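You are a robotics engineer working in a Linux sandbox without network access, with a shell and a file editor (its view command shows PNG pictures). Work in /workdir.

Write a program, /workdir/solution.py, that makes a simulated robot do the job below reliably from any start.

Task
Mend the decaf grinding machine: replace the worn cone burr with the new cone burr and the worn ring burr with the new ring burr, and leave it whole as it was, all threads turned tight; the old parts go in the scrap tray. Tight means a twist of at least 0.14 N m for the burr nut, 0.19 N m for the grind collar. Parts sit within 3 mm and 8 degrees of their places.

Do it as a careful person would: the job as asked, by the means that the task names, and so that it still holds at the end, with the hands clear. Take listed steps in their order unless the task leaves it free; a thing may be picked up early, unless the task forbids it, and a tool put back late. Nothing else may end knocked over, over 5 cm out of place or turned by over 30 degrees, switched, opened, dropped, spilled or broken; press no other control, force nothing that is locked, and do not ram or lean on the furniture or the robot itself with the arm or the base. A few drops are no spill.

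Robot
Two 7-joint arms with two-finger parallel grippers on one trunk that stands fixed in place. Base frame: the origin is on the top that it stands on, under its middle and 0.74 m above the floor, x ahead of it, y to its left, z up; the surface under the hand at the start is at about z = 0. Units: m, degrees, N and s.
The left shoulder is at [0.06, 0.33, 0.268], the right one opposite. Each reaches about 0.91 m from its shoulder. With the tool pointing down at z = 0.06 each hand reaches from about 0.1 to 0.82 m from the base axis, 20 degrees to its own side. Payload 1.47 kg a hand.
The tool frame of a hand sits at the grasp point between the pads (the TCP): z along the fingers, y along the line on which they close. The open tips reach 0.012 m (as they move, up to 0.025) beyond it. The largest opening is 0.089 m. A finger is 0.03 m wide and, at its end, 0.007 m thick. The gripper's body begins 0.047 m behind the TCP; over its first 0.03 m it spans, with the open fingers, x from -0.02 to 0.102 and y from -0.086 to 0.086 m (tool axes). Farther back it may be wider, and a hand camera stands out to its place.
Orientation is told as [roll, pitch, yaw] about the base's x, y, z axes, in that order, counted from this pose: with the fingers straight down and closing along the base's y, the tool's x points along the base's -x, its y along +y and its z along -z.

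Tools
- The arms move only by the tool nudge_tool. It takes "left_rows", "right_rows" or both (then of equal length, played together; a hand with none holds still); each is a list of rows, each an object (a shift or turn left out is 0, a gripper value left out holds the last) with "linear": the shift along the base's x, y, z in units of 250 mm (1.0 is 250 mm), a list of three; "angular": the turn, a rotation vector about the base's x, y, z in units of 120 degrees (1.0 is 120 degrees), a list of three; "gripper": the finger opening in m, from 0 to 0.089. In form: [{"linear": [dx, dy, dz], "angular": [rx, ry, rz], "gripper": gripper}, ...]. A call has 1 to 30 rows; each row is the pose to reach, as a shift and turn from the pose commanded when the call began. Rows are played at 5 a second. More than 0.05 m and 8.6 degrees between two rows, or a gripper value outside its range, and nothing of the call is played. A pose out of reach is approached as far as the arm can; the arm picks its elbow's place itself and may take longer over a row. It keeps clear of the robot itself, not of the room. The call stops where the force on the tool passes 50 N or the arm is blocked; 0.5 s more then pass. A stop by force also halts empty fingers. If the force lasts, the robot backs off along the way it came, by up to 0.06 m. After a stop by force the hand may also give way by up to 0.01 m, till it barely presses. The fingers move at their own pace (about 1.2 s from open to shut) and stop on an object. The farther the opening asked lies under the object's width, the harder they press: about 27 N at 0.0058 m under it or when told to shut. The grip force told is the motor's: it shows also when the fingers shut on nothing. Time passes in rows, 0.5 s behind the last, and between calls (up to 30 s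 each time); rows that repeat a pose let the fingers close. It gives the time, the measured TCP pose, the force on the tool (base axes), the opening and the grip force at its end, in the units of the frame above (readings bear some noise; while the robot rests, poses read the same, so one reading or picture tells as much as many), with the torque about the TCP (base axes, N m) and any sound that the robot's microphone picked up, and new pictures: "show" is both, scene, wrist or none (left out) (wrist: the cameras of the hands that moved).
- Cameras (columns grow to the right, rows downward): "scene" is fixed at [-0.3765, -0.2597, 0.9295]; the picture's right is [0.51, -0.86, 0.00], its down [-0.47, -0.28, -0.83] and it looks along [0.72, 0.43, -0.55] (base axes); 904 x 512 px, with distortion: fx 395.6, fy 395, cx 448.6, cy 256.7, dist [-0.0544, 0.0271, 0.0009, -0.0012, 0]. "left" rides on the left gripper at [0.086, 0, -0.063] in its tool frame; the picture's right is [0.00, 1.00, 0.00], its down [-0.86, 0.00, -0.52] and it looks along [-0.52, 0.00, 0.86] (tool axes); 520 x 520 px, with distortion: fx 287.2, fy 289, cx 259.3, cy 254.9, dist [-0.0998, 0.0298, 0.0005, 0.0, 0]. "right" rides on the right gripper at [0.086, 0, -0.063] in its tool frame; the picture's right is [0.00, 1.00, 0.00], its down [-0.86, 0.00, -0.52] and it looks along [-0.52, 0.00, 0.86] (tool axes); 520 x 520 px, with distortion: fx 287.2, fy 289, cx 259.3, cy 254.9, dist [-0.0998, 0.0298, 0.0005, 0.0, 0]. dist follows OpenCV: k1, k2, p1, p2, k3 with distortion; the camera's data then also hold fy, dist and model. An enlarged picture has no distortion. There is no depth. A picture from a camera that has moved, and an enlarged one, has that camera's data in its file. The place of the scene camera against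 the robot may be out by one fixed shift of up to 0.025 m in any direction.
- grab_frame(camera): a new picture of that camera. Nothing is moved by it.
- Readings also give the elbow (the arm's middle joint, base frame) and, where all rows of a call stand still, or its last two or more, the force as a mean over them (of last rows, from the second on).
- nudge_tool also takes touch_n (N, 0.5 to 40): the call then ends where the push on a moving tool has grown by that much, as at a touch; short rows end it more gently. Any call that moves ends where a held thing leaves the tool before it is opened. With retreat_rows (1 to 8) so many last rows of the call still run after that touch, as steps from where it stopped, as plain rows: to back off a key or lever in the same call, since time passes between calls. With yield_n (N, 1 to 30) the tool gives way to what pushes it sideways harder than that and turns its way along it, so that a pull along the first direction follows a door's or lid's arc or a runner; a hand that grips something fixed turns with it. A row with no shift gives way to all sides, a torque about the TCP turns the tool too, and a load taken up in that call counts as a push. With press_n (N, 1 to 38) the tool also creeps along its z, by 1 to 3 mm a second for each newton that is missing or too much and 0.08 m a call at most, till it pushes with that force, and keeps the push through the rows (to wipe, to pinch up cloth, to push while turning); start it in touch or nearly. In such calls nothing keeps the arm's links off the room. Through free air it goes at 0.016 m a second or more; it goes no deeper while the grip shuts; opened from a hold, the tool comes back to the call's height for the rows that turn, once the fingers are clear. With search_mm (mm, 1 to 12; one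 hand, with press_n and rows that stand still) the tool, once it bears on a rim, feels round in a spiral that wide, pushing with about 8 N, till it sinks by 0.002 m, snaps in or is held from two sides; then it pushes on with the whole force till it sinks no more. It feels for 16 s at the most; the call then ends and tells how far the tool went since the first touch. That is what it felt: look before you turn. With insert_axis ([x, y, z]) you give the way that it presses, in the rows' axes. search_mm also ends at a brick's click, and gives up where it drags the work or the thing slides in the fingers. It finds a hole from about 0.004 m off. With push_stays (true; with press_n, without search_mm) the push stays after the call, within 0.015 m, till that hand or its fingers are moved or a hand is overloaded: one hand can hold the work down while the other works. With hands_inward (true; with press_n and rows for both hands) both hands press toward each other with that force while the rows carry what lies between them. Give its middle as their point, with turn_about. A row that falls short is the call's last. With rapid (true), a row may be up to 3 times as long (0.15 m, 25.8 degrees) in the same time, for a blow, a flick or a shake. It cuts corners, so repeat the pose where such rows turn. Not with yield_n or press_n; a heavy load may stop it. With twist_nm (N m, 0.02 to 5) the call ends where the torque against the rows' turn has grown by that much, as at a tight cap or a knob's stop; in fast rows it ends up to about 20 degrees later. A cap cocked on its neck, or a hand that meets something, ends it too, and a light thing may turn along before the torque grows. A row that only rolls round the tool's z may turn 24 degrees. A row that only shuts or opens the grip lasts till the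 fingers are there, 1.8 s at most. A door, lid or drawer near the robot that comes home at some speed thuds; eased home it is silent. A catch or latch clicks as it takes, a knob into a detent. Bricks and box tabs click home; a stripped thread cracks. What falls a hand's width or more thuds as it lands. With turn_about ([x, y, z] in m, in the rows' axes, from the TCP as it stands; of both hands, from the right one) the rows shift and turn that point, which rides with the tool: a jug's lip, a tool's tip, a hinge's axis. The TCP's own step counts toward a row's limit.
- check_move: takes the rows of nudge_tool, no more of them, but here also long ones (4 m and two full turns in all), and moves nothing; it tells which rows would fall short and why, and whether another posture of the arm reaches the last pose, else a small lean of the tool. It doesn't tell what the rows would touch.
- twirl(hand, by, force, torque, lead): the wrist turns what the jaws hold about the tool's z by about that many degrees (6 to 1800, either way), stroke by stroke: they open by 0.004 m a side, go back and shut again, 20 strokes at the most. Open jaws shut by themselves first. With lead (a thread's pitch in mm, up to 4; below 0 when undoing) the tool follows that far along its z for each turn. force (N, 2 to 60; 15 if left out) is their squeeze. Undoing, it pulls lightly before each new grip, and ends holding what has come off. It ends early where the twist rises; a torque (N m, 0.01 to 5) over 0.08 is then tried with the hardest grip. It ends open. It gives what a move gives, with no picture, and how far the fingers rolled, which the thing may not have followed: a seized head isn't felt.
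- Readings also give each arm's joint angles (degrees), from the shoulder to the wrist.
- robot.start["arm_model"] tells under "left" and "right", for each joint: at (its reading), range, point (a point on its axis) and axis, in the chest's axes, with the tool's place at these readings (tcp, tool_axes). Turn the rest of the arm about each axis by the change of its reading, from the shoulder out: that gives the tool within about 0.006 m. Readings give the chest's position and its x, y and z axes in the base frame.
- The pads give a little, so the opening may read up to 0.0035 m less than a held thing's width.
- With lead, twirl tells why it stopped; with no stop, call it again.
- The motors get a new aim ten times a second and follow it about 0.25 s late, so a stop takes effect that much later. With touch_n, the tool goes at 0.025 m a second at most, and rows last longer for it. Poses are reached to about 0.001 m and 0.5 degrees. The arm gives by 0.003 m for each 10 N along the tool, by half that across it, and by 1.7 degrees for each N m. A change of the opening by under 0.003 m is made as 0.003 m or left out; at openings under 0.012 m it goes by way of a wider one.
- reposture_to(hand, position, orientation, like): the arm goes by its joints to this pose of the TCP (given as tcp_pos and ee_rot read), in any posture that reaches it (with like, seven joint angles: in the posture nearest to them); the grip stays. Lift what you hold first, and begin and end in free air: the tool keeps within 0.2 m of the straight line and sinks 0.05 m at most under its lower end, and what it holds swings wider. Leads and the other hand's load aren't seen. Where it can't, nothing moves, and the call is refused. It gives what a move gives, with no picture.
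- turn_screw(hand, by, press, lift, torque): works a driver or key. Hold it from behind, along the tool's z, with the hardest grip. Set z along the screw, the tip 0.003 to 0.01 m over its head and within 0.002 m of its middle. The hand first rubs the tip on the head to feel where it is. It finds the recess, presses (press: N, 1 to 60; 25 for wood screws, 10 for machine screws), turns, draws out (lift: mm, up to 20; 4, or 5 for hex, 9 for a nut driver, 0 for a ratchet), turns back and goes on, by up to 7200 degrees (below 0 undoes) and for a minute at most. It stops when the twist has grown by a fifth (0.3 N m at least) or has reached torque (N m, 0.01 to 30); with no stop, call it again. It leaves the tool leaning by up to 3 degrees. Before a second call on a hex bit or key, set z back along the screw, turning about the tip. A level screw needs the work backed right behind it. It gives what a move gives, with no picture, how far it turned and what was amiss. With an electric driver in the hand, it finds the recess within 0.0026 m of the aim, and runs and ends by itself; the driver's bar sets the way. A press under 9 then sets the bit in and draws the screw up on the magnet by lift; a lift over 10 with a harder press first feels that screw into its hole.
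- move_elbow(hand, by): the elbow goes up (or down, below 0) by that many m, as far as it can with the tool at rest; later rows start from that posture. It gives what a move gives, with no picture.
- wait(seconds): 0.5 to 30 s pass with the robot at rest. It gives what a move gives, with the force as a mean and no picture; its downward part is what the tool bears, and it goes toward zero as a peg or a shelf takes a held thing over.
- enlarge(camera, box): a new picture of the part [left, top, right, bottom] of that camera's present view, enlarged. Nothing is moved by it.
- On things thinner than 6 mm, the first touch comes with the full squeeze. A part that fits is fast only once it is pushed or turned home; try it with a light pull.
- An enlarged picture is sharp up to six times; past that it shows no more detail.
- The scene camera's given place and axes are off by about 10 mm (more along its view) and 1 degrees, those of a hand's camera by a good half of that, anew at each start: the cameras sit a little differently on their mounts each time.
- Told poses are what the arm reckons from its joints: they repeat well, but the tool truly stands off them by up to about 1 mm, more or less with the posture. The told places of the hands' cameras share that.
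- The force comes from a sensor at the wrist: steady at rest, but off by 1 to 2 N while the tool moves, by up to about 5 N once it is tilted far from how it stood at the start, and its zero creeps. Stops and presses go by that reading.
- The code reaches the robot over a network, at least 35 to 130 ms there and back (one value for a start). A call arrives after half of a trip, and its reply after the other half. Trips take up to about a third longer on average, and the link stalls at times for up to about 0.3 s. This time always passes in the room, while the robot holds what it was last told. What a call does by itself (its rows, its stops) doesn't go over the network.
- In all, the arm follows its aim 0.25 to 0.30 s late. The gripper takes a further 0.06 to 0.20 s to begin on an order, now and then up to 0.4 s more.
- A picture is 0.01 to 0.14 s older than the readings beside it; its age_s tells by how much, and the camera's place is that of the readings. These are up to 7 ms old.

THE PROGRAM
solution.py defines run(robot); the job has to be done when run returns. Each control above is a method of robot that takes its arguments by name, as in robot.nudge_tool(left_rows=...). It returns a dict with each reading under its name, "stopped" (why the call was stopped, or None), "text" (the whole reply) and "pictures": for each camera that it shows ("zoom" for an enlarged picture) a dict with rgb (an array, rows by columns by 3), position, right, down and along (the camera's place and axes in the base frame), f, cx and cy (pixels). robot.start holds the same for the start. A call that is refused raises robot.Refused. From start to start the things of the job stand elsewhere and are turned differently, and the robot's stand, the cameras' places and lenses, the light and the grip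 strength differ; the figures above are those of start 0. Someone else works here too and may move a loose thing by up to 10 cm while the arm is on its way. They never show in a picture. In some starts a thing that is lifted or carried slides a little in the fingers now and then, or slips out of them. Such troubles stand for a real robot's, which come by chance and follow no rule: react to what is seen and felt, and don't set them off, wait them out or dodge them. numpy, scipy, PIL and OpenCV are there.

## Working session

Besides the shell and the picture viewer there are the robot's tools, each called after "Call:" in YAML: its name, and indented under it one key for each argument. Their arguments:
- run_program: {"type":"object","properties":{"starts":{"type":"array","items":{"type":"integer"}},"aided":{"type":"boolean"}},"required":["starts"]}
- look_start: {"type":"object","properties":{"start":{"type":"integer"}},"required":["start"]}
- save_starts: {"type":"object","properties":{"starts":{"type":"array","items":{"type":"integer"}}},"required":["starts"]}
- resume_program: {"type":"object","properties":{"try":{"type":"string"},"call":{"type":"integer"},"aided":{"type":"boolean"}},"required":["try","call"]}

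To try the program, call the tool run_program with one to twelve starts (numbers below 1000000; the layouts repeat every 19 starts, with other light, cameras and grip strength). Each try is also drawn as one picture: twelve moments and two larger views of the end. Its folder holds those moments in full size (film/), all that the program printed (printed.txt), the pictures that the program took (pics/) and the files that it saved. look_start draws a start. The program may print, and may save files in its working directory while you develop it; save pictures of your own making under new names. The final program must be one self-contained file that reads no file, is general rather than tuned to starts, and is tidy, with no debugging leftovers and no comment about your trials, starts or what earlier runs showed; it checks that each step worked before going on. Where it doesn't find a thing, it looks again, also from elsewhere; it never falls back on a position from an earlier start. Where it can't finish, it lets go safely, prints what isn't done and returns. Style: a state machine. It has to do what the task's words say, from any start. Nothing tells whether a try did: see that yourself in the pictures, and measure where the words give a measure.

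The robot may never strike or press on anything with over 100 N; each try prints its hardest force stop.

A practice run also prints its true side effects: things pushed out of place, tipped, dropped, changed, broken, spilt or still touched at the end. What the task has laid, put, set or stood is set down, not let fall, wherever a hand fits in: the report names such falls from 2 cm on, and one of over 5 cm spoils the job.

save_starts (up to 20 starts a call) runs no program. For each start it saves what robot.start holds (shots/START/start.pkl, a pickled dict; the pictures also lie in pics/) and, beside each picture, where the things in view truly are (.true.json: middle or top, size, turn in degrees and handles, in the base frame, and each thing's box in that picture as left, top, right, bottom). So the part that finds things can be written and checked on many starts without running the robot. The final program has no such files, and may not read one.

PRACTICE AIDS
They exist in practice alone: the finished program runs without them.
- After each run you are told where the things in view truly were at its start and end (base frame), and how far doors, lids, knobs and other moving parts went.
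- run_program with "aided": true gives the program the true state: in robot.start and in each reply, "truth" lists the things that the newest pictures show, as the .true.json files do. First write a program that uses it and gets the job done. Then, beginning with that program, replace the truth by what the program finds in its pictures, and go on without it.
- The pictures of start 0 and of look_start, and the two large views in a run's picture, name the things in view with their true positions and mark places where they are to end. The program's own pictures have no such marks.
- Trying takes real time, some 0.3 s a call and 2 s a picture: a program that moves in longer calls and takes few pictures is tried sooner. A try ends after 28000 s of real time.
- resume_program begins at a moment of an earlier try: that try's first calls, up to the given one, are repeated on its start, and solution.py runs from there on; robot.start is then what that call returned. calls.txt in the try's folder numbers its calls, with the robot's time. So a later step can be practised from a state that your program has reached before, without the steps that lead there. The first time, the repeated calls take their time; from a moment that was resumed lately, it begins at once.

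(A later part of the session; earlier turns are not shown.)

```bash
cd /workdir; wc -l src/*.py; cat src/a_parts.py src/b_vision.py
```

```text
  181 src/a_parts.py
  267 src/b_vision.py
  194 src/c_arm.py
  678 src/d_job.py
 1320 total
"""Mend the decaf grinder: put in the new cone burr and ring burr, and scrap the worn ones.

A state machine moves one part at a time, between the machine, the table and the trays. All places
are measured with the hand cameras, looking straight down, and every step is checked by sight or
by feel before the next one begins. Lengths are in m, angles in degrees.
"""
from collections import Counter
from contextlib import suppress
from dataclasses import dataclass

import cv2
import numpy as np
from scipy.optimize import least_squares
from scipy.spatial.transform import Rotation

# ------------------------------------------------------------------------------ robot and parts

SHOULDER = {'left': np.array([0.06, 0.33]), 'right': np.array([0.06, -0.33])}
SIDE = {'left': 1, 'right': -1}
CAMERA_OUT, CAMERA_UP = 0.086, 0.063    # the hand camera's place, from the TCP
TRAVEL_Z = 0.25                         # TCP height at which a held part clears the open machine
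TRAY_SIZE, TRAY_FLOOR = (0.11, 0.15), 0.006
SWING = 140                             # how far the wrist rolls to either side of its middle
LEANS = (0, -10, 10, -20, 20, -30, 35, 50)      # of the hand, about the line on which the fingers close
SHAFT_TOP, SEAT_RIM = (0.00305, 0.174), (0.0272, 0.150)     # circles of the bare machine: radius, z


class Failure(Exception):
    """The job can't go on."""


class Hindered(Exception):
    """A move was stopped that should have been free."""


class Dropped(Exception):
    """The part is no longer in the fingers."""


@dataclass
class Part:
    name: str
    height: float           # from its foot to its top
    width: float            # between the pads
    radius: float           # of its widest place
    hold: float             # height of the TCP over its foot when it is gripped
    seat: float             # height of its foot when it is home in the machine
    entry: float            # height of its foot where it is stopped if it is off the axis
    rims: tuple             # circles seen from above, as (radius, height over its foot)
    under: tuple            # radii of the circles on its underside
    outline: tuple          # seen from the side, as (radius, height over its foot)
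    probe: float            # finger opening at which the tips land on its top
    pitch: float = 0.0      # of its thread, for one turn
    start: float = 0.0      # height of its foot at the start of the thread
    tight: float = 0.0      # N m
    place: str = 'machine'  # or 'loose', 'hand', 'scrap'
    xy: np.ndarray = None   # where it was last seen outside the machine
    foot: float = None      # height of its foot now, or of what it lies on
    pose: str = 'upright'   # or 'inverted', 'lying', 'unknown'
    heading: np.ndarray = None      # where its top points when it lies

    def __post_init__(self):
        self.foot = self.seat if self.place == 'machine' else TRAY_FLOOR

    @property
    def opening(self):
        return min(self.width + 0.024, 0.089)

    @property
    def top(self):
        size = self.height if self.pose in ('upright', 'inverted') else max(self.height, 2 * self.radius)
        return self.foot + size

    def pattern(self, foot, pose='upright'):
        """The circles that it shows from above when it stands on that level, as (radius, z)."""
        if pose == 'inverted':
            return [(radius, foot + self.height) for radius in self.under]
        return [(radius, foot + height) for radius, height in self.rims]

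    def grip_point(self, yaw, lean):
        """Where the TCP has to be to grip it outside the machine, with the hand in that attitude."""
        if self.pose == 'upright' and not lean:
            return at(self.xy, self.foot + self.hold)
        high = self.radius if self.pose == 'lying' else 0.66 * self.height
        sin, cos = np.sin(np.radians(abs(lean))), np.cos(np.radians(lean))
        # A small part is taken near the pads' lowest corner, which stays 2 mm over the table.
        from_edge = min(0.015, (high - 0.002) / (sin + cos))
        from_tip = min(0.01, (high - 0.002 - from_edge * sin) / cos)
        on_pad = [np.sign(lean) * (from_edge - 0.015), 0, tip_reach(self.width) - from_tip]
        return at(self.xy, self.foot + high) - tool_axes(yaw, lean) @ on_pad

    def righting_lean(self, yaw, lean):
        """The lean at which to set it down from such a grip, so that it makes a quarter turn toward upright."""
        if self.pose == 'inverted':
            return {-30: 50, 50: -30}.get(lean, lean)
        if self.pose == 'lying':
            return ({-20: 50, -30: 50} if self.heading @ hand_axes(yaw)[0] > 0 else {50: -20}).get(lean, lean)
        return lean


def make_parts():
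    ring = dict(height=0.022, width=0.048, radius=0.024, hold=0.035, seat=0.140, entry=0.150,
                rims=((0.0234, 0.022), (0.0186, 0.021)), under=(0.0237, 0.0174),
                outline=((0.024, 0.0), (0.024, 0.022)), probe=0.036)
    cone = dict(height=0.024, width=0.020, radius=0.0155, hold=0.0415, seat=0.140, entry=0.174,
                rims=((0.0102, 0.024), (0.0047, 0.024)), under=(0.0150, 0.0047),
                outline=((0.0155, 0.0), (0.0102, 0.015), (0.0102, 0.024)), probe=0.013)
    parts = [
        Part('hopper', height=0.079, width=0.060, radius=0.030, hold=0.039, seat=0.167, entry=0.179,
             rims=((0.0301, 0.064), (0.0074, 0.079)), under=(0.0300, 0.0190),
             outline=((0.019, 0.0), (0.030, 0.012), (0.030, 0.064), (0.007, 0.065), (0.007, 0.079)), probe=0.0),
        Part('grind collar', height=0.036, width=0.063, radius=0.0315, hold=0.029, seat=0.143, entry=0.156,
             rims=((0.0205, 0.036), (0.0297, 0.030)), under=(0.0283, 0.0313, 0.0238),
             outline=((0.0315, 0.0), (0.0315, 0.030), (0.028, 0.036)), probe=0.044,
             pitch=0.002, start=0.1495, tight=0.19),
        Part('burr nut', height=0.015, width=0.020, radius=0.0105, hold=0.027, seat=0.164, entry=0.1746,
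             rims=((0.0071, 0.015), (0.0104, 0.010)), under=(0.0099, 0.0051),
             outline=((0.0105, 0.0), (0.0105, 0.0115), (0.0071, 0.015)), probe=0.0,
             pitch=0.00125, start=0.1716, tight=0.14),
        Part('worn ring burr', **ring), Part('worn cone burr', **cone),
        Part('new ring burr', **ring, place='loose'), Part('new cone burr', **cone, place='loose')]
    return {part.name: part for part in parts}


# The steps in their order: the part, the hand that moves it, and where it goes.
STEPS = (('hopper', 'right', 'loose'), ('grind collar', 'right', 'loose'),
         ('worn ring burr', 'right', 'scrap'), ('burr nut', 'right', 'loose'),
         ('worn cone burr', 'right', 'scrap'), ('new cone burr', 'left', 'machine'),
         ('burr nut', 'right', 'machine'), ('new ring burr', 'left', 'machine'),
         ('grind collar', 'right', 'machine'), ('hopper', 'right', 'machine'))
GOALS = {'loose': 'take the {} off', 'scrap': 'put the {} in the scrap tray', 'machine': 'fit the {}'}


def at(xy, z):
    """One place or many, at the height z."""
    xy = np.asarray(xy, float)[..., :2]
    return np.concatenate([xy, np.full(xy.shape[:-1] + (1,), z)], -1)


def distance(a, b):
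    return float(np.hypot(a[0] - b[0], a[1] - b[1]))


def hand_axes(yaw):
    """Rows: the level directions toward the camera's side of the hand, and of the closing line."""
    c, s = np.cos(np.radians(yaw)), np.sin(np.radians(yaw))
    return np.array([[-c, -s], [-s, c]])


def tool_axes(yaw, lean, roll=0.0):
    """Columns: the tool's x, y and z. A lean above 0 lifts the camera's side of the hand."""
    return Rotation.from_euler('xyz', [roll, lean, yaw], degrees=True).as_matrix() * [-1, 1, -1]


def tip_reach(opening):
    """How far the finger tips stand beyond the TCP."""
    return np.interp(opening, [0.02, 0.035, 0.048, 0.06, 0.075, 0.089],
                     [0.025, 0.0242, 0.0232, 0.021, 0.0172, 0.0122])


def circle(count):
    angles = np.linspace(0, 2 * np.pi, count, endpoint=False)
    return np.stack([np.cos(angles), np.sin(angles)], -1)


def hand_points(opening, yaw, lean):
    """Points on the fingers, the hand's body and the wrist, counted from the TCP."""
    tip = tip_reach(opening - 0.02)
    fingers = [(x, side * (opening / 2 + out), z) for x in (-0.015, 0.015) for side in (-1, 1)
               for out, z in ((0.0, tip), (0.008, tip), (0.016, 0.0), (0.03, -0.025))]
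    body = [(x, y, -0.047) for x in np.linspace(-0.025, 0.105, 5) for y in np.linspace(-0.086, 0.086, 6)]
    back = [(x, y, -0.1) for x in (-0.04, 0.105) for y in np.linspace(-0.06, 0.06, 4)]
    wrist = [(*(radius * spoke), z) for radius, z in ((0.05, -0.16), (0.09, -0.25)) for spoke in circle(8)]
    return np.array(fingers + body + back + wrist) @ tool_axes(yaw, lean).T


def grid(centre, half, cell):
    steps = np.arange(-round(half / cell), round(half / cell) + 1) * cell
    return np.stack(np.meshgrid(centre[0] + steps, centre[1] + steps, indexing='ij'), -1)


# ------------------------------------------------------------------------------ pictures

class View:
    """A hand camera's picture, with the camera's place corrected for how it sits on its mount."""

    def __init__(self, picture, mount, white=(0.0, 0.0)):
        self.picture, self.white = picture, np.asarray(white)
        axes = np.array([picture['right'], picture['down'], picture['along']], float).T
        self.position = np.array(picture['position']) + axes @ mount[:3]
        self.axes = axes @ Rotation.from_rotvec(mount[3:]).as_matrix()
        self.focal = np.array([picture['f'], picture.get('fy', picture['f'])])
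        self.middle = np.array([picture['cx'], picture['cy']])
        self.lens = picture.get('dist', (0.0, 0.0))

    def project(self, points):
        local = (np.asarray(points) - self.position) @ self.axes
        ray = local[..., :2] / np.maximum(local[..., 2:], 1e-3)
        r2 = np.minimum((ray ** 2).sum(-1, keepdims=True), 3.0)
        return self.middle + self.focal * ray * (1 + self.lens[0] * r2 + self.lens[1] * r2 ** 2)

    def pixels(self, xy, z):
        return self.project(at(xy, z))

    def ground(self, pixels, z):
        """Where the rays through these pixels of an enlarged picture meet the level z."""
        rays = np.c_[(pixels - self.middle) / self.focal, np.ones(len(pixels))] @ self.axes.T
        return self.position[:2] + rays[:, :2] * (z - self.position[2]) / rays[:, 2:]

    def covers(self, xy, z):
        size = self.picture['rgb'].shape[1::-1]
        pixels = self.pixels(xy, z)
        return ((pixels > 1) & (pixels < np.array(size) - 2)).all(-1)

    def colours(self, pixels):
        pixels = pixels.astype('f4')
        return cv2.remap(self.picture['rgb'].astype('f4'), pixels[..., 0], pixels[..., 1],
                         cv2.INTER_LINEAR, borderMode=cv2.BORDER_REPLICATE)

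    def sample(self, xy, z):
        """The colours at a grid of points on the level z."""
        return self.colours(self.pixels(xy, z))

    def tint(self, xy, z):
        """Redness and blueness at a grid of points, counted from the table's green."""
        level = np.log(cv2.GaussianBlur(self.sample(xy, z), (0, 0), 0.8) + 4)
        return level[..., 0] - level[..., 1] - self.white[0], level[..., 2] - level[..., 1] - self.white[1]


def is_table(red, blue):
    return np.hypot(red, blue) < 0.08


def is_red(red, blue):
    return (red > 0.75) & (blue > -0.25)


def is_blue(red, blue):
    return (red < 0.06) & (blue - red > 0.3)


def is_brown(red, blue):
    return (red > 0.3) & (red < 0.8) & (blue < 0.08) & (blue > -0.45)


def rim_scores(view, radius, z, points):
    """For each point of a grid, the share of the circle round it that runs along an edge."""
    cell = points[1, 0, 0] - points[0, 0, 0]
    image = cv2.GaussianBlur(view.sample(points, z), (0, 0), 1.0)
    gx, gy = cv2.Sobel(image, -1, 0, 1) / 8, cv2.Sobel(image, -1, 1, 0) / 8
    energy = (gx ** 2 + gy ** 2).sum(-1) + (6000 * cell) ** 2
    reach = int(radius / cell) + 3
    i, j = np.mgrid[-reach:reach + 1, -reach:reach + 1]
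    weight = np.exp(-0.5 * ((np.hypot(i, j) - radius / cell) / 0.8) ** 2)
    kernel = weight / weight.sum() * np.exp(2j * np.arctan2(j, i))
    return sum(cv2.filter2D(field.sum(-1) / energy, -1, part.astype('f4'), borderType=cv2.BORDER_CONSTANT)
               for field, part in ((gx ** 2 - gy ** 2, kernel.real), (2 * gx * gy, kernel.imag)))


@dataclass
class Rim:
    xy: np.ndarray
    z: float
    radius: float
    quality: float          # share of the circle on which an edge was found
    pixels: np.ndarray
    score: float = 0.0      # how well the whole pattern fitted that it belongs to


def fit_rim(view, radius, z, xy, band):
    """Fits a level circle to the edges that lie within about `band` of a first guess."""
    spokes = circle(120)
    offsets = np.arange(-0.002, 0.002, 0.00004)
    for width in (band, 0.75 * band, 0.0003):
        profiles = view.sample(xy + spokes[:, None] * (radius + offsets)[:, None], z)
        profiles = cv2.GaussianBlur(profiles, (0, 0), sigmaX=2.5, sigmaY=0.3)
        slope = np.linalg.norm(np.gradient(profiles, axis=1), axis=-1)
        peaks = (slope >= np.roll(slope, 1, 1)) & (slope >= np.roll(slope, -1, 1))
        nearest = (np.sqrt(slope) * peaks * np.exp(-0.5 * (offsets / width) ** 2)).argmax(1)
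        edges = xy + spokes * (radius + offsets[nearest])[:, None]
        fit = least_squares(lambda p: (np.linalg.norm(edges - p[:2], axis=1) - p[2]) * 1000, [*xy, radius],
                            loss='cauchy', f_scale=0.1, x_scale=1e-3)
        xy, radius = fit.x[:2], fit.x[2]
    good = np.abs(fit.fun) < 0.15
    return Rim(xy, z, radius, good.mean(), view.pixels(edges[good], z))


def within(points, near, reach, avoid):
    """Which points lie within reach of a place, but outside the discs in avoid, each given as (xy, radius)."""
    inside = np.linalg.norm(points - near, axis=-1) <= reach
    for xy, radius in avoid:
        inside &= np.linalg.norm(points - xy, axis=-1) > radius
    return inside


def find_rim(view, patterns, near, reach, avoid=(), least=0.45, band=0.0004):
    """Looks within reach of a place for the best of some patterns, and fits its first circle.

    A pattern is a set of level circles on one axis, each as (radius, z). Gives None where none scores enough.
    """
    points = grid(near, reach + np.max(patterns, axis=(0, 1))[0] + 0.003, 0.0005 if reach > 0.015 else 0.00025)
    inside = within(points, near, reach, avoid)
    scores = np.array([np.mean([rim_scores(view, radius, z, points) for radius, z in pattern], axis=0) * inside
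                       for pattern in patterns])
    k, i, j = np.unravel_index(scores.argmax(), scores.shape)
    if scores.max() <= least:
        return None
    rim = fit_rim(view, *patterns[k][0], points[i, j], band)
    rim.score = scores.max()
    return rim


def find_outline(part, mask, points, allowed):
    """Fits the part's outline, standing on an end or lying, to a mask over a grid of points.

    Gives its middle and the heading of its top (None if it stands), or None where nothing fits.
    """
    cell = points[1, 0, 0] - points[0, 0, 0]
    offsets = grid((0, 0), np.hypot(part.radius, part.height / 2) + 0.004, cell)
    radii, heights = np.transpose(part.outline)
    out = np.linalg.norm(offsets, axis=-1)
    shapes = [(None, out < part.radius, out > 0.75 * part.radius)]
    for heading in circle(72):
        wide = np.interp(offsets @ heading + part.height / 2, heights, radii, left=0, right=0)
        shapes.append((heading, np.abs(offsets @ [-heading[1], heading[0]]) < wide, True))
    best, found = 0.55, None
    for heading, inside, solid in shapes:
        around = ~inside & (cv2.distanceTransform((~inside).astype('u1'), cv2.DIST_L2, 5) * cell < 0.003)
        kernel = (inside & solid) / (inside & solid).sum() - around / around.sum()
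        scores = cv2.filter2D(mask.astype('f4'), -1, kernel.astype('f4')) * allowed
        if scores.max() > best:
            best, found = scores.max(), (points[np.unravel_index(scores.argmax(), scores.shape)], heading)
    return found


def blobs(mask, points):
    """The points of each connected patch of a mask over a grid."""
    count, labels = cv2.connectedComponents(mask.astype('u1'))
    return [points[labels == k] for k in range(1, count)]


def find_lid(view, z):
    """The middle of the round brown lid in a wide picture, or None."""
    cell = 0.002
    points = grid(view.position, 0.36, cell)
    found = []
    for blob in blobs(is_brown(*view.tint(points, z)) & view.covers(points, z), points):
        xy, radius = blob.mean(0), cell * np.sqrt(len(blob) / np.pi)
        roundness = (np.linalg.norm(blob - xy, axis=1) < radius).mean()
        if 0.025 < radius < 0.037 and roundness > 0.88:
            found.append((roundness, xy))
    return max(found, key=lambda item: item[0])[1] if found else None


@dataclass
class Tray:
    xy: np.ndarray
    along: np.ndarray       # direction of its long side
    rim: float              # its height

    def inside(self, xy):
        """How far points lie inside its outer edge."""
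        offset = np.asarray(xy) - self.xy
        return np.minimum(TRAY_SIZE[0] / 2 - np.abs(offset @ [-self.along[1], self.along[0]]),
                          TRAY_SIZE[1] / 2 - np.abs(offset @ self.along))


def find_tray(view, is_colour, z):
    """The tray of that colour, with its rim at the level z, or None."""
    cell = 0.002
    points = grid(view.position, 0.4, cell)
    for blob in blobs(is_colour(*view.tint(points, z)) & view.covers(points, z), points):
        if len(blob) * cell ** 2 < 0.55 * np.prod(TRAY_SIZE):
            continue
        corners = cv2.boxPoints(cv2.minAreaRect((blob * 1000).astype('f4'))) / 1000
        sides = sorted((corners[1] - corners[0], corners[2] - corners[1]), key=np.linalg.norm)
        if np.allclose(np.linalg.norm(sides, axis=1), TRAY_SIZE, rtol=0.1, atol=0):
            return Tray(corners.mean(0), sides[1] / np.linalg.norm(sides[1]), z + 0.002)
    return None


def solve_mount(sightings, z, radius):
    """The camera's shift and turn on its mount that brings all sightings of one level circle together.

    Gives them with the circle's middle, and by how much each sighting misses it.
    """
    def misses(p):
        return [np.linalg.norm(View(picture, p[:6]).ground(rim.pixels, z) - p[6:8], axis=1) - p[8]
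                for picture, rim in sightings]

    def residuals(p):
        return np.r_[np.concatenate(misses(p)) * 1000, p[:3] / 0.01, p[3:6] / 0.015, (p[8] - radius) / 0.0001]

    guess = np.r_[np.zeros(6), np.mean([rim.xy for _, rim in sightings], axis=0), radius]
    p = least_squares(residuals, guess, x_scale=1e-3).x
    return p[:6], p[6:8], [float(np.sqrt(np.mean(miss ** 2))) for miss in misses(p)]


class TableMap:
    """Where the table has been seen bare and where the trays stand. All else counts as tall."""

    CELL, TALL = 0.004, 0.18
    POINTS = np.stack(np.meshgrid(np.arange(-0.12, 0.64, CELL), np.arange(-0.8, 0.8, CELL), indexing='ij'), -1)

    def __init__(self):
        self.bare = np.zeros(self.POINTS.shape[:2], bool)
        self.trays = {}
        self.front = None       # how far ahead the table goes
        self.distances = None   # to what is tall, below 0 within it

    def add(self, view, renew=None):
        """Takes in a wide picture. What it shows within the disc `renew` replaces what was known."""
        covered = view.covers(self.POINTS, 0.0)
        seen = is_table(*view.tint(self.POINTS, 0.0)) & covered
        if renew:
            self.bare &= ~covered | (np.linalg.norm(self.POINTS - renew[0], axis=-1) > renew[1])
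        self.bare |= cv2.morphologyEx(seen.astype('u1'), cv2.MORPH_OPEN, np.ones((3, 3))) > 0
        found = {name: find_tray(view, is_colour, z)
                 for name, is_colour, z in (('scrap', is_red, 0.024), ('spares', is_blue, 0.014))}
        found = {name: tray for name, tray in found.items() if tray}
        self.trays.update(found)
        low = np.any([self.bare] + [tray.inside(self.POINTS) > -0.02 for tray in self.trays.values()], axis=0)
        low = np.pad(cv2.morphologyEx(low.astype('u1'), cv2.MORPH_CLOSE, np.ones((3, 3))), 1)
        inside, outside = (cv2.distanceTransform(mask, cv2.DIST_L2, 5) for mask in (low, 1 - low))
        self.distances = (inside - outside)[1:-1, 1:-1] * self.CELL
        self.front = self.POINTS[self.bare.sum(1) > 40, 0, 0].max(initial=0.0)
        return found

    def clearance(self, points, parts):
        """How far points in space stay from what stands on the table, and from the counter beyond it."""
        xy, z = points[..., :2], points[..., 2]
        index = np.clip(np.rint((xy - self.POINTS[0, 0]) / self.CELL).astype(int), 0, np.array(self.bare.shape) - 1)
        things = [(self.distances[index[..., 0], index[..., 1]], self.TALL)]
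        things += [(np.abs(tray.inside(xy) - 0.002) - 0.002, tray.rim) for tray in self.trays.values()]
        things += [(np.linalg.norm(xy - part.xy, axis=-1) - part.radius, part.top) for part in parts]
        gaps = [np.maximum(beside, z - top) for beside, top in things]
        return np.min(gaps + [self.front + 0.05 - xy[..., 0]], axis=0)

    def strange(self, view, points, z, parts):
        """Where a picture shows something at the level z although only the table or a tray should be there."""
        tint = view.tint(points, z)
        mask = view.covers(points, z) & ~(is_table(*tint) | is_blue(*tint) | is_red(*tint))
        rays = at(points[mask], z)
        shares = np.linspace(0, (self.TALL - z) / (view.position[2] - z), 8)[:, None, None]
        mask[mask] = self.clearance(rays + shares * (view.position - rays), parts).min(0) > 0
        return mask
```

```bash
cd /workdir; cat src/c_arm.py; cat dev/mk.py dev/probe.py
```

```text
# ------------------------------------------------------------------------------ arms

class Arm:
    """One arm with its hand and camera. It keeps count of the pose that was last commanded."""

    def __init__(self, robot, side):
        self.robot, self.side = robot, side
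        self.mount, self.white, self.lens = np.zeros(6), None, None
        self.holding = False
        self.held_gap = self.lean = 0.0
        self.reading = robot.start
        self.sync()

    def read(self, name):
        return np.array(self.reading[f'{self.side}_{name}'], float)

    @property
    def position(self):
        return self.read('tcp_pos')

    @property
    def gap(self):
        return float(self.read('finger_gap'))

    @property
    def force(self):
        return self.read('ft_force')

    @property
    def yaw(self):
        return self.angles[2]

    def middle_yaw(self, xy):
        """The yaw at which the last joint stands in the middle of its range, the camera facing outward."""
        offset = np.asarray(xy)[..., :2] - SHOULDER[self.side]
        return np.degrees(np.arctan2(offset[..., 1], offset[..., 0])) + 180 * SIDE[self.side]

    def reach_margin(self, xy, z, yaw=None):
        """How far a place lies inside the space in which the hand works well, fingers down."""
        own, other = (np.linalg.norm(xy - SHOULDER[self.side] * [1, k], axis=-1) for k in (1, -1))
        margins = [own - 0.2, other - 0.2, np.sqrt(0.7 ** 2 - z ** 2) - own, xy[..., 0] - 0.08]
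        return np.min(margins if yaw is None else margins + [self.camera_margin(xy, yaw)], axis=0)

    @staticmethod
    def camera_margin(xy, yaw):
        """How well the camera's side of the hand keeps off both shoulders."""
        camera = xy + 0.1 * hand_axes(yaw)[0]
        return np.min([np.linalg.norm(camera - shoulder, axis=-1) for shoulder in SHOULDER.values()], axis=0) - 0.15

    def swing(self, xy):
        """The least and the greatest yaw between which the hand can roll at a place."""
        limits = []
        for step in (-10, 10):
            yaw = middle = self.middle_yaw(xy)
            while abs(yaw - middle) < SWING - 5 and self.camera_margin(xy, yaw + step) > 0:
                yaw += step
            limits.append(yaw)
        return limits

    def sync(self):
        """Takes the measured pose as the commanded one, with the yaw counted on through full turns."""
        self.aim, self.angles = self.position, self.read('ee_rot')
        guess = self.middle_yaw(self.aim) + SIDE[self.side] * self.read('joint angles')[6]
        self.angles[2] += 360 * round((guess - self.angles[2]) / 360)

    def call(self, name, **arguments):
        self.reading = getattr(self.robot, name)(**arguments)
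        if self.holding and (self.gap < self.held_gap - 0.007 or 'left the tool' in (self.reading['stopped'] or '')):
            self.holding = False
            self.sync()
            raise Dropped
        return self.reading['stopped']

    def rows(self, poses):
        """Poses (x, y, z, roll, pitch, yaw) as rows that count from the commanded pose."""
        turns = (Rotation.from_euler('xyz', poses[:, 3:], degrees=True)
                 * Rotation.from_euler('xyz', self.angles, degrees=True).inv()).as_rotvec(degrees=True)
        for pose, turn in zip(poses, turns):
            if abs(pose[5] - self.yaw - turn[2]) > 180:
                turn *= 1 - 360 / np.linalg.norm(turn)
        return [{'linear': list((pose[:3] - self.aim) / 0.25), 'angular': list(turn / 120)}
                for pose, turn in zip(poses, turns)]

    def reaches(self, target, yaw, lean, over):
        """Whether the hand can cross to a place at the height `over`, lean there and come down to it."""
        begin, end = np.r_[at(self.aim, over), 0, 0, self.yaw], np.r_[at(target, over), 0, 0, yaw]
        poses = np.r_[np.linspace(begin, end, 5), [np.r_[at(target, over), 0, lean, yaw], np.r_[target, 0, lean, yaw]]]
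        poses[:, 5] = np.clip(poses[:, 5], self.yaw - 300, self.yaw + 300)
        return 'every row is in reach' in self.robot.check_move(**{f'{self.side}_rows': self.rows(poses)})['text']

    def play(self, poses, grip=None, **options):
        """Goes through poses. Gives why it stopped short, or None."""
        while len(poses):
            count = min(30, int(np.sum(np.abs(poses[:, 5] - self.yaw) < 300)))
            batch, poses = poses[:count], poses[count:]
            rows = [row if grip is None else {**row, 'gripper': grip} for row in self.rows(batch)]
            stopped = self.call('nudge_tool', **{f'{self.side}_rows': rows}, **options)
            self.aim, self.angles = batch[-1, :3].copy(), batch[-1, 3:].copy()
            if not stopped and 'out of reach' in self.reading['text']:
                stopped = 'out of reach'
            if stopped:
                self.sync()
                return stopped
        return None

    def move(self, position, yaw=None, grip=None, step=0.04, turn=8.0, rest=0, **options):
        """Goes along a straight line, gently downward or with a part, and rests there for some rows."""
        begin = np.r_[self.aim, self.angles]
        end = np.r_[position, 0.0, self.lean, self.yaw if yaw is None else yaw]
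        step = min(step, 0.025) if self.holding or end[2] < min(begin[2], 0.22) else step
        count = int(max(1, np.ceil(np.linalg.norm((end - begin)[:3]) / step),
                        np.ceil(np.linalg.norm((end - begin)[3:]) / turn)))
        shares = np.r_[0.3, np.ones(count), 0.3] if self.holding and count > 1 else np.ones(count)
        shares = np.r_[np.cumsum(shares) / shares.sum(), np.ones(rest)]
        return self.play(begin + np.outer(shares, end - begin), grip, **options)

    def go(self, position, yaw=None, **options):
        """A move through free air, which nothing may stop."""
        stopped = self.move(position, yaw, **options)
        if stopped:
            raise Hindered(f'the {self.side} hand was stopped on its way: {stopped}')

    def rise(self, z):
        if self.aim[2] < z - 0.003:
            self.go(at(self.aim, z))

    def set_lean(self, lean):
        if lean != self.lean:
            self.lean = lean
            self.go(self.aim)

    def travel(self, target, yaw, over, lean=0):
        """Rises to the height `over`, crosses to a place with the fingers down, leans there and comes down."""
        self.rise(over)
        self.set_lean(0)
        self.go(at(target, max(target[2], over)), yaw)
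        self.set_lean(lean)
        if target[2] < over:
            self.go(target)

    def feel(self, z, push=3.0, step=0.001):
        """Goes straight up or down toward z until it meets something. Tells whether it did."""
        stopped = self.move(at(self.aim, z), step=step, touch_n=push)
        if stopped and 'as much as was asked' not in stopped:
            raise Hindered(f'the {self.side} hand was stopped: {stopped}')
        return bool(stopped)

    def set_fingers(self, opening):
        self.play(np.array([np.r_[self.aim, self.angles]] * 2), opening)

    def shut(self):
        self.set_fingers(0.0)
        self.held_gap = self.gap

    def release(self, opening):
        self.holding = False
        self.set_fingers(opening)

    def is_fast(self):
        """Tries what the fingers hold with a light pull, and tells whether it stays down."""
        rest = at(self.aim, self.position[2])
        self.go(rest + [0, 0, 0.002], rest=2)
        fast = self.position[2] - rest[2] < 0.0008
        self.go(rest)
        return fast

    def look(self):
        """A wide picture. The first one also shows how this camera renders the table's green."""
        picture = self.robot.grab_frame(camera=self.side)['pictures'][self.side]
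        if self.white is None:
            self.lens = {key: picture[key] for key in ('f', 'cx', 'cy', 'dist')}
            view = View(picture, self.mount)
            red, blue = view.tint(TableMap.POINTS, 0.0)
            green = view.covers(TableMap.POINTS, 0.0) & (red + blue < -0.12) & (np.abs(red - blue) < 0.25)
            self.white = np.median(red[green]), np.median(blue[green])
        return View(picture, self.mount, self.white)

    def zoom(self, centre, radius):
        """An enlarged picture of a level disc."""
        axes = tool_axes(*self.read('ee_rot')[::-1])
        camera = dict(position=self.position + axes @ [CAMERA_OUT, 0, -CAMERA_UP], right=axes[:, 1],
                      down=axes @ [-0.856, 0, -0.517], along=axes @ [-0.517, 0, 0.856], **self.lens)
        pixels = View(camera, self.mount).pixels(centre[:2] + radius * circle(16), centre[2])
        half = np.clip(np.ptp(pixels, axis=0).max() / 2, 44, 259)
        middle = np.clip((pixels.min(0) + pixels.max(0)) / 2, half, 520 - half)
        box = [int(edge) for edge in np.r_[middle - half, middle + half]]
        return View(self.robot.enlarge(camera=self.side, box=box)['pictures']['zoom'], self.mount, self.white)

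    def under_camera(self, xy, yaw, inward=0.012):
        """The TCP's place from which the camera looks straight down just beside xy."""
        correction = self.mount[:3] @ [[0, 1], [-0.856, 0], [-0.517, 0]]
        return xy - ([CAMERA_OUT - inward, 0] + correction) @ hand_axes(yaw)


import sys,glob,base64,os
os.chdir('/workdir')
src=''.join(open(f).read() for f in sorted(glob.glob('src/*.py')))
if sys.argv[1:]!=['final']:
    src+=open('dev/probe.py').read()
    for a in sys.argv[1:]:
        if a.endswith('.z'):
            _,n,st=os.path.basename(a)[:-2].split('_',2)
            src+=f"\nRESUME=({int(n)},{st!r},{base64.b64encode(open(a,'rb').read()).decode()!r})\n"
        else: src+='\n'+open(a).read()
open('solution.py','w').write(src); compile(src,'s','exec'); print('lines',src.count('\n'))


# ---- development wrapper
import builtins, pickle, traceback, time
TRUTH = {}
def log(*a):
    with open('log.txt', 'a') as f: builtins.print(*a, file=f)
def print(*a): log('PRINT', *a); builtins.print(*a)
def mm(v): return ','.join('%.1f' % (1000 * x) for x in np.ravel(v))
class Spy:
    def __init__(s, robot):
        s._r = robot; s.start = robot.start; s.Refused = robot.Refused; s.n = 0; s.t = 0; s.note(robot.start)
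    def note(s, r):
        for t in (r.get('truth') or []): TRUTH[t['name']] = t
    def __getattr__(s, name):
        def f(**kw):
            s.n += 1
            r = getattr(s._r, name)(**kw); s.note(r)
            h = kw.get('hand') or kw.get('camera') or ('left' if 'left_rows' in kw else 'right' if 'right_rows' in kw else (JOB.arm.side if JOB.arm else 'left'))
            if 'time_s' not in r:
                log(f'  #{s.n} {name} {h[0]}', r['text'][:150].replace('\n', ' ') if name == 'check_move' and 'every row' not in r['text'] else ''); return r
            s.t = r['time_s']
            std = ('time_s', 'left_', 'right_', 'chest', 'stops so far', 'head pan', 'stopped:')
            extra = [l[:130] for l in r['text'].split('\n') if not l.startswith(std) and 'joints allow' not in l and l != r['stopped']]
            opts = {k: v for k, v in kw.items() if not k.endswith('_rows') and k != 'hand'}
            g = lambda k: ','.join(str(x) for x in r[f'{h}_{k}'])
            st = (r['stopped'] or '').replace('the force on the tool changed by as much as was asked', 'TOUCH').split('; the commanded')[0][:90]
            log(f"  #{s.n} {s.t:.0f}s {'mv' if name == 'nudge_tool' else name} {h[0]} {opts or ''} p={mm(r[h + '_tcp_pos'])} r={g('ee_rot')} F={g('ft_force')} Tz={r[h + '_wrist_torque'][2]} g={r[h + '_finger_gap'] * 1000:.1f}", st, *extra)
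            return r
        return f
def watch(owner, name, show):
    get, put = (owner.__getitem__, owner.__setitem__) if isinstance(owner, dict) else (lambda k: getattr(owner, k), lambda k, v: setattr(owner, k, v))
    try: old = get(name)
    except (KeyError, AttributeError): return
    def new(*a, **k):
        out = old(*a, **k)
        try: log('   *', name, show(out, *a))
        except Exception as e: log('   *', name, 'ERR', e)
        return out
    new.__name__ = name; put(name, new)
def true_of(name):
    t = TRUTH.get(name)
    return f"[true {mm(t['centre'])} tilt {t.get('tilt')}]" if t else ''
def show_rim(r): return 'None' if r is None else f'{mm(r.xy)} z={r.z * 1000:.0f} r={r.radius * 1000:.2f} q={r.quality:.2f} s={r.score:.2f}'
G = globals()
watch(Job, 'calibrate', lambda o, j, arm: f"{o} {arm.side} t={mm(arm.mount[:3])} w={np.round(np.degrees(arm.mount[3:]), 2)} axis={mm(j.axis)} {true_of('hopper lid')} miss={mm(LAST.get('miss', []))}")
LAST = {}
_sm = solve_mount
def solve_mount(*a):
    o = _sm(*a); LAST['miss'] = o[2]; return o
watch(G, 'find_rim', lambda o, *a: show_rim(o))
watch(Job, 'choose_place', lambda o, j, pl, foot, leans, *a: (o and f'{mm(o[0])} yaw {o[1]} room {j.room(at(o[0], foot + 0.028), o[1], list(leans)[0]) * 1000:.0f}', leans))
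watch(Job, 'choose_grip', lambda o, j: o and f'yaw {o[0]:.0f} lean {o[1]} room {j.room(j.part.grip_point(*o), *o) * 1000:.0f}')
watch(G, 'find_outline', lambda o, *a: o and (mm(o[0]), None if o[1] is None else round(np.degrees(np.arctan2(o[1][1], o[1][0])))))
watch(Job, 'sight_machine', lambda o, j, *a: f"{o} axis={mm(j.axis)} {true_of(j.part.name if j.part else '')}")
watch(Job, 'sight_part', lambda o, j, *a: f"{o} {mm(j.part.xy)} foot {j.part.foot} {j.part.pose} {true_of(j.part.name.replace('hopper', 'dose hopper'))}")
def show_held(o, j, *a):
    t = TRUTH.get(j.part.name.replace('hopper', 'dose hopper')); s = ''
    if t:
        d = np.array(t['centre']) - j.arm.position; s = f"true x,y={mm(hand_axes(j.arm.yaw) @ d[:2])} hold={(j.arm.position[2] - t['foot_top_z'][0]) * 1000:.1f} tilt={t.get('tilt')}"
    return f"{j.part.name} {o} {s}"
watch(Job, 'seen_in_hand', lambda o, j: show_held(o and round(o * 1000, 1), j) + f' believed off={j.offset * 1000:.1f} hold={j.hold * 1000:.1f}')
watch(Arm, 'is_fast', lambda o, a: o)
def wrap_state(name):
    old = getattr(Job, name, None)
    if not old: return
    def new(j):
        log(f"== {name} {j.part.name if j.part else ''} (after call {j.robot.n}, {j.robot.t:.0f}s)")
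        if name in SNAP:
            keep = j.robot; j.robot = None
            for a in j.arms.values(): a.robot = None; a.reading = {k: v for k, v in a.reading.items() if k != 'pictures'}
            plain = lambda o: o.__dict__
            try:
                import io, zlib
                class P(pickle.Pickler):
                    def persistent_id(s, o): return o.__name__ if isinstance(o, type) and G.get(o.__name__) is o and o.__module__ == Job.__module__ else None
                b = io.BytesIO(); P(b, 2).dump(j); open(f'snap_{keep.n:03d}_{name}.z', 'wb').write(zlib.compress(b.getvalue()))
            except Exception as e: log('snap failed', e)
            j.robot = keep
            for a in j.arms.values(): a.robot = keep
        try: return old(j)
        except Exception as e:
            log('!!', type(e).__name__, e)
            if not isinstance(e, (Failure, Dropped, Hindered)): log(traceback.format_exc())
            raise
    new.__name__ = name; setattr(Job, name, new)
SNAP = ('pick_up', 'grope', 'grasp', 'insert', 'recover', 'screw', 'search', 'set_down', 'loosen')
for _n in ('survey', 'grasp', 'unscrew', 'lift', 'set_down', 'insert', 'screw', 'confirm', 'recover', 'search', 'finish', 'give_up', 'tighten', 'stand_up', 'inspect', 'loosen', 'let_go', 'back_off', 'pick_up', 'grope'): wrap_state(_n)
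RESUME = None
def run(robot):
    global JOB
    spy = Spy(robot)
    if RESUME:
        import base64, io, zlib
        class U(pickle.Unpickler):
            def persistent_load(s, k): return G[k]
        JOB = U(io.BytesIO(zlib.decompress(base64.b64decode(RESUME[2])))).load(); JOB.robot = spy; spy.n = RESUME[0]
        for a in JOB.arms.values(): a.robot = spy
        JOB.survey = G['EXPERIMENT'](JOB) if 'EXPERIMENT' in G else getattr(JOB, RESUME[1])
    else:
        JOB = Job(spy)
    JOB.run()
    log('END', spy.t, JOB.undone); log('TRUTH', {k: v for k, v in TRUTH.items() if 'burr' in k or 'collar' in k or 'hopper' in k})
```

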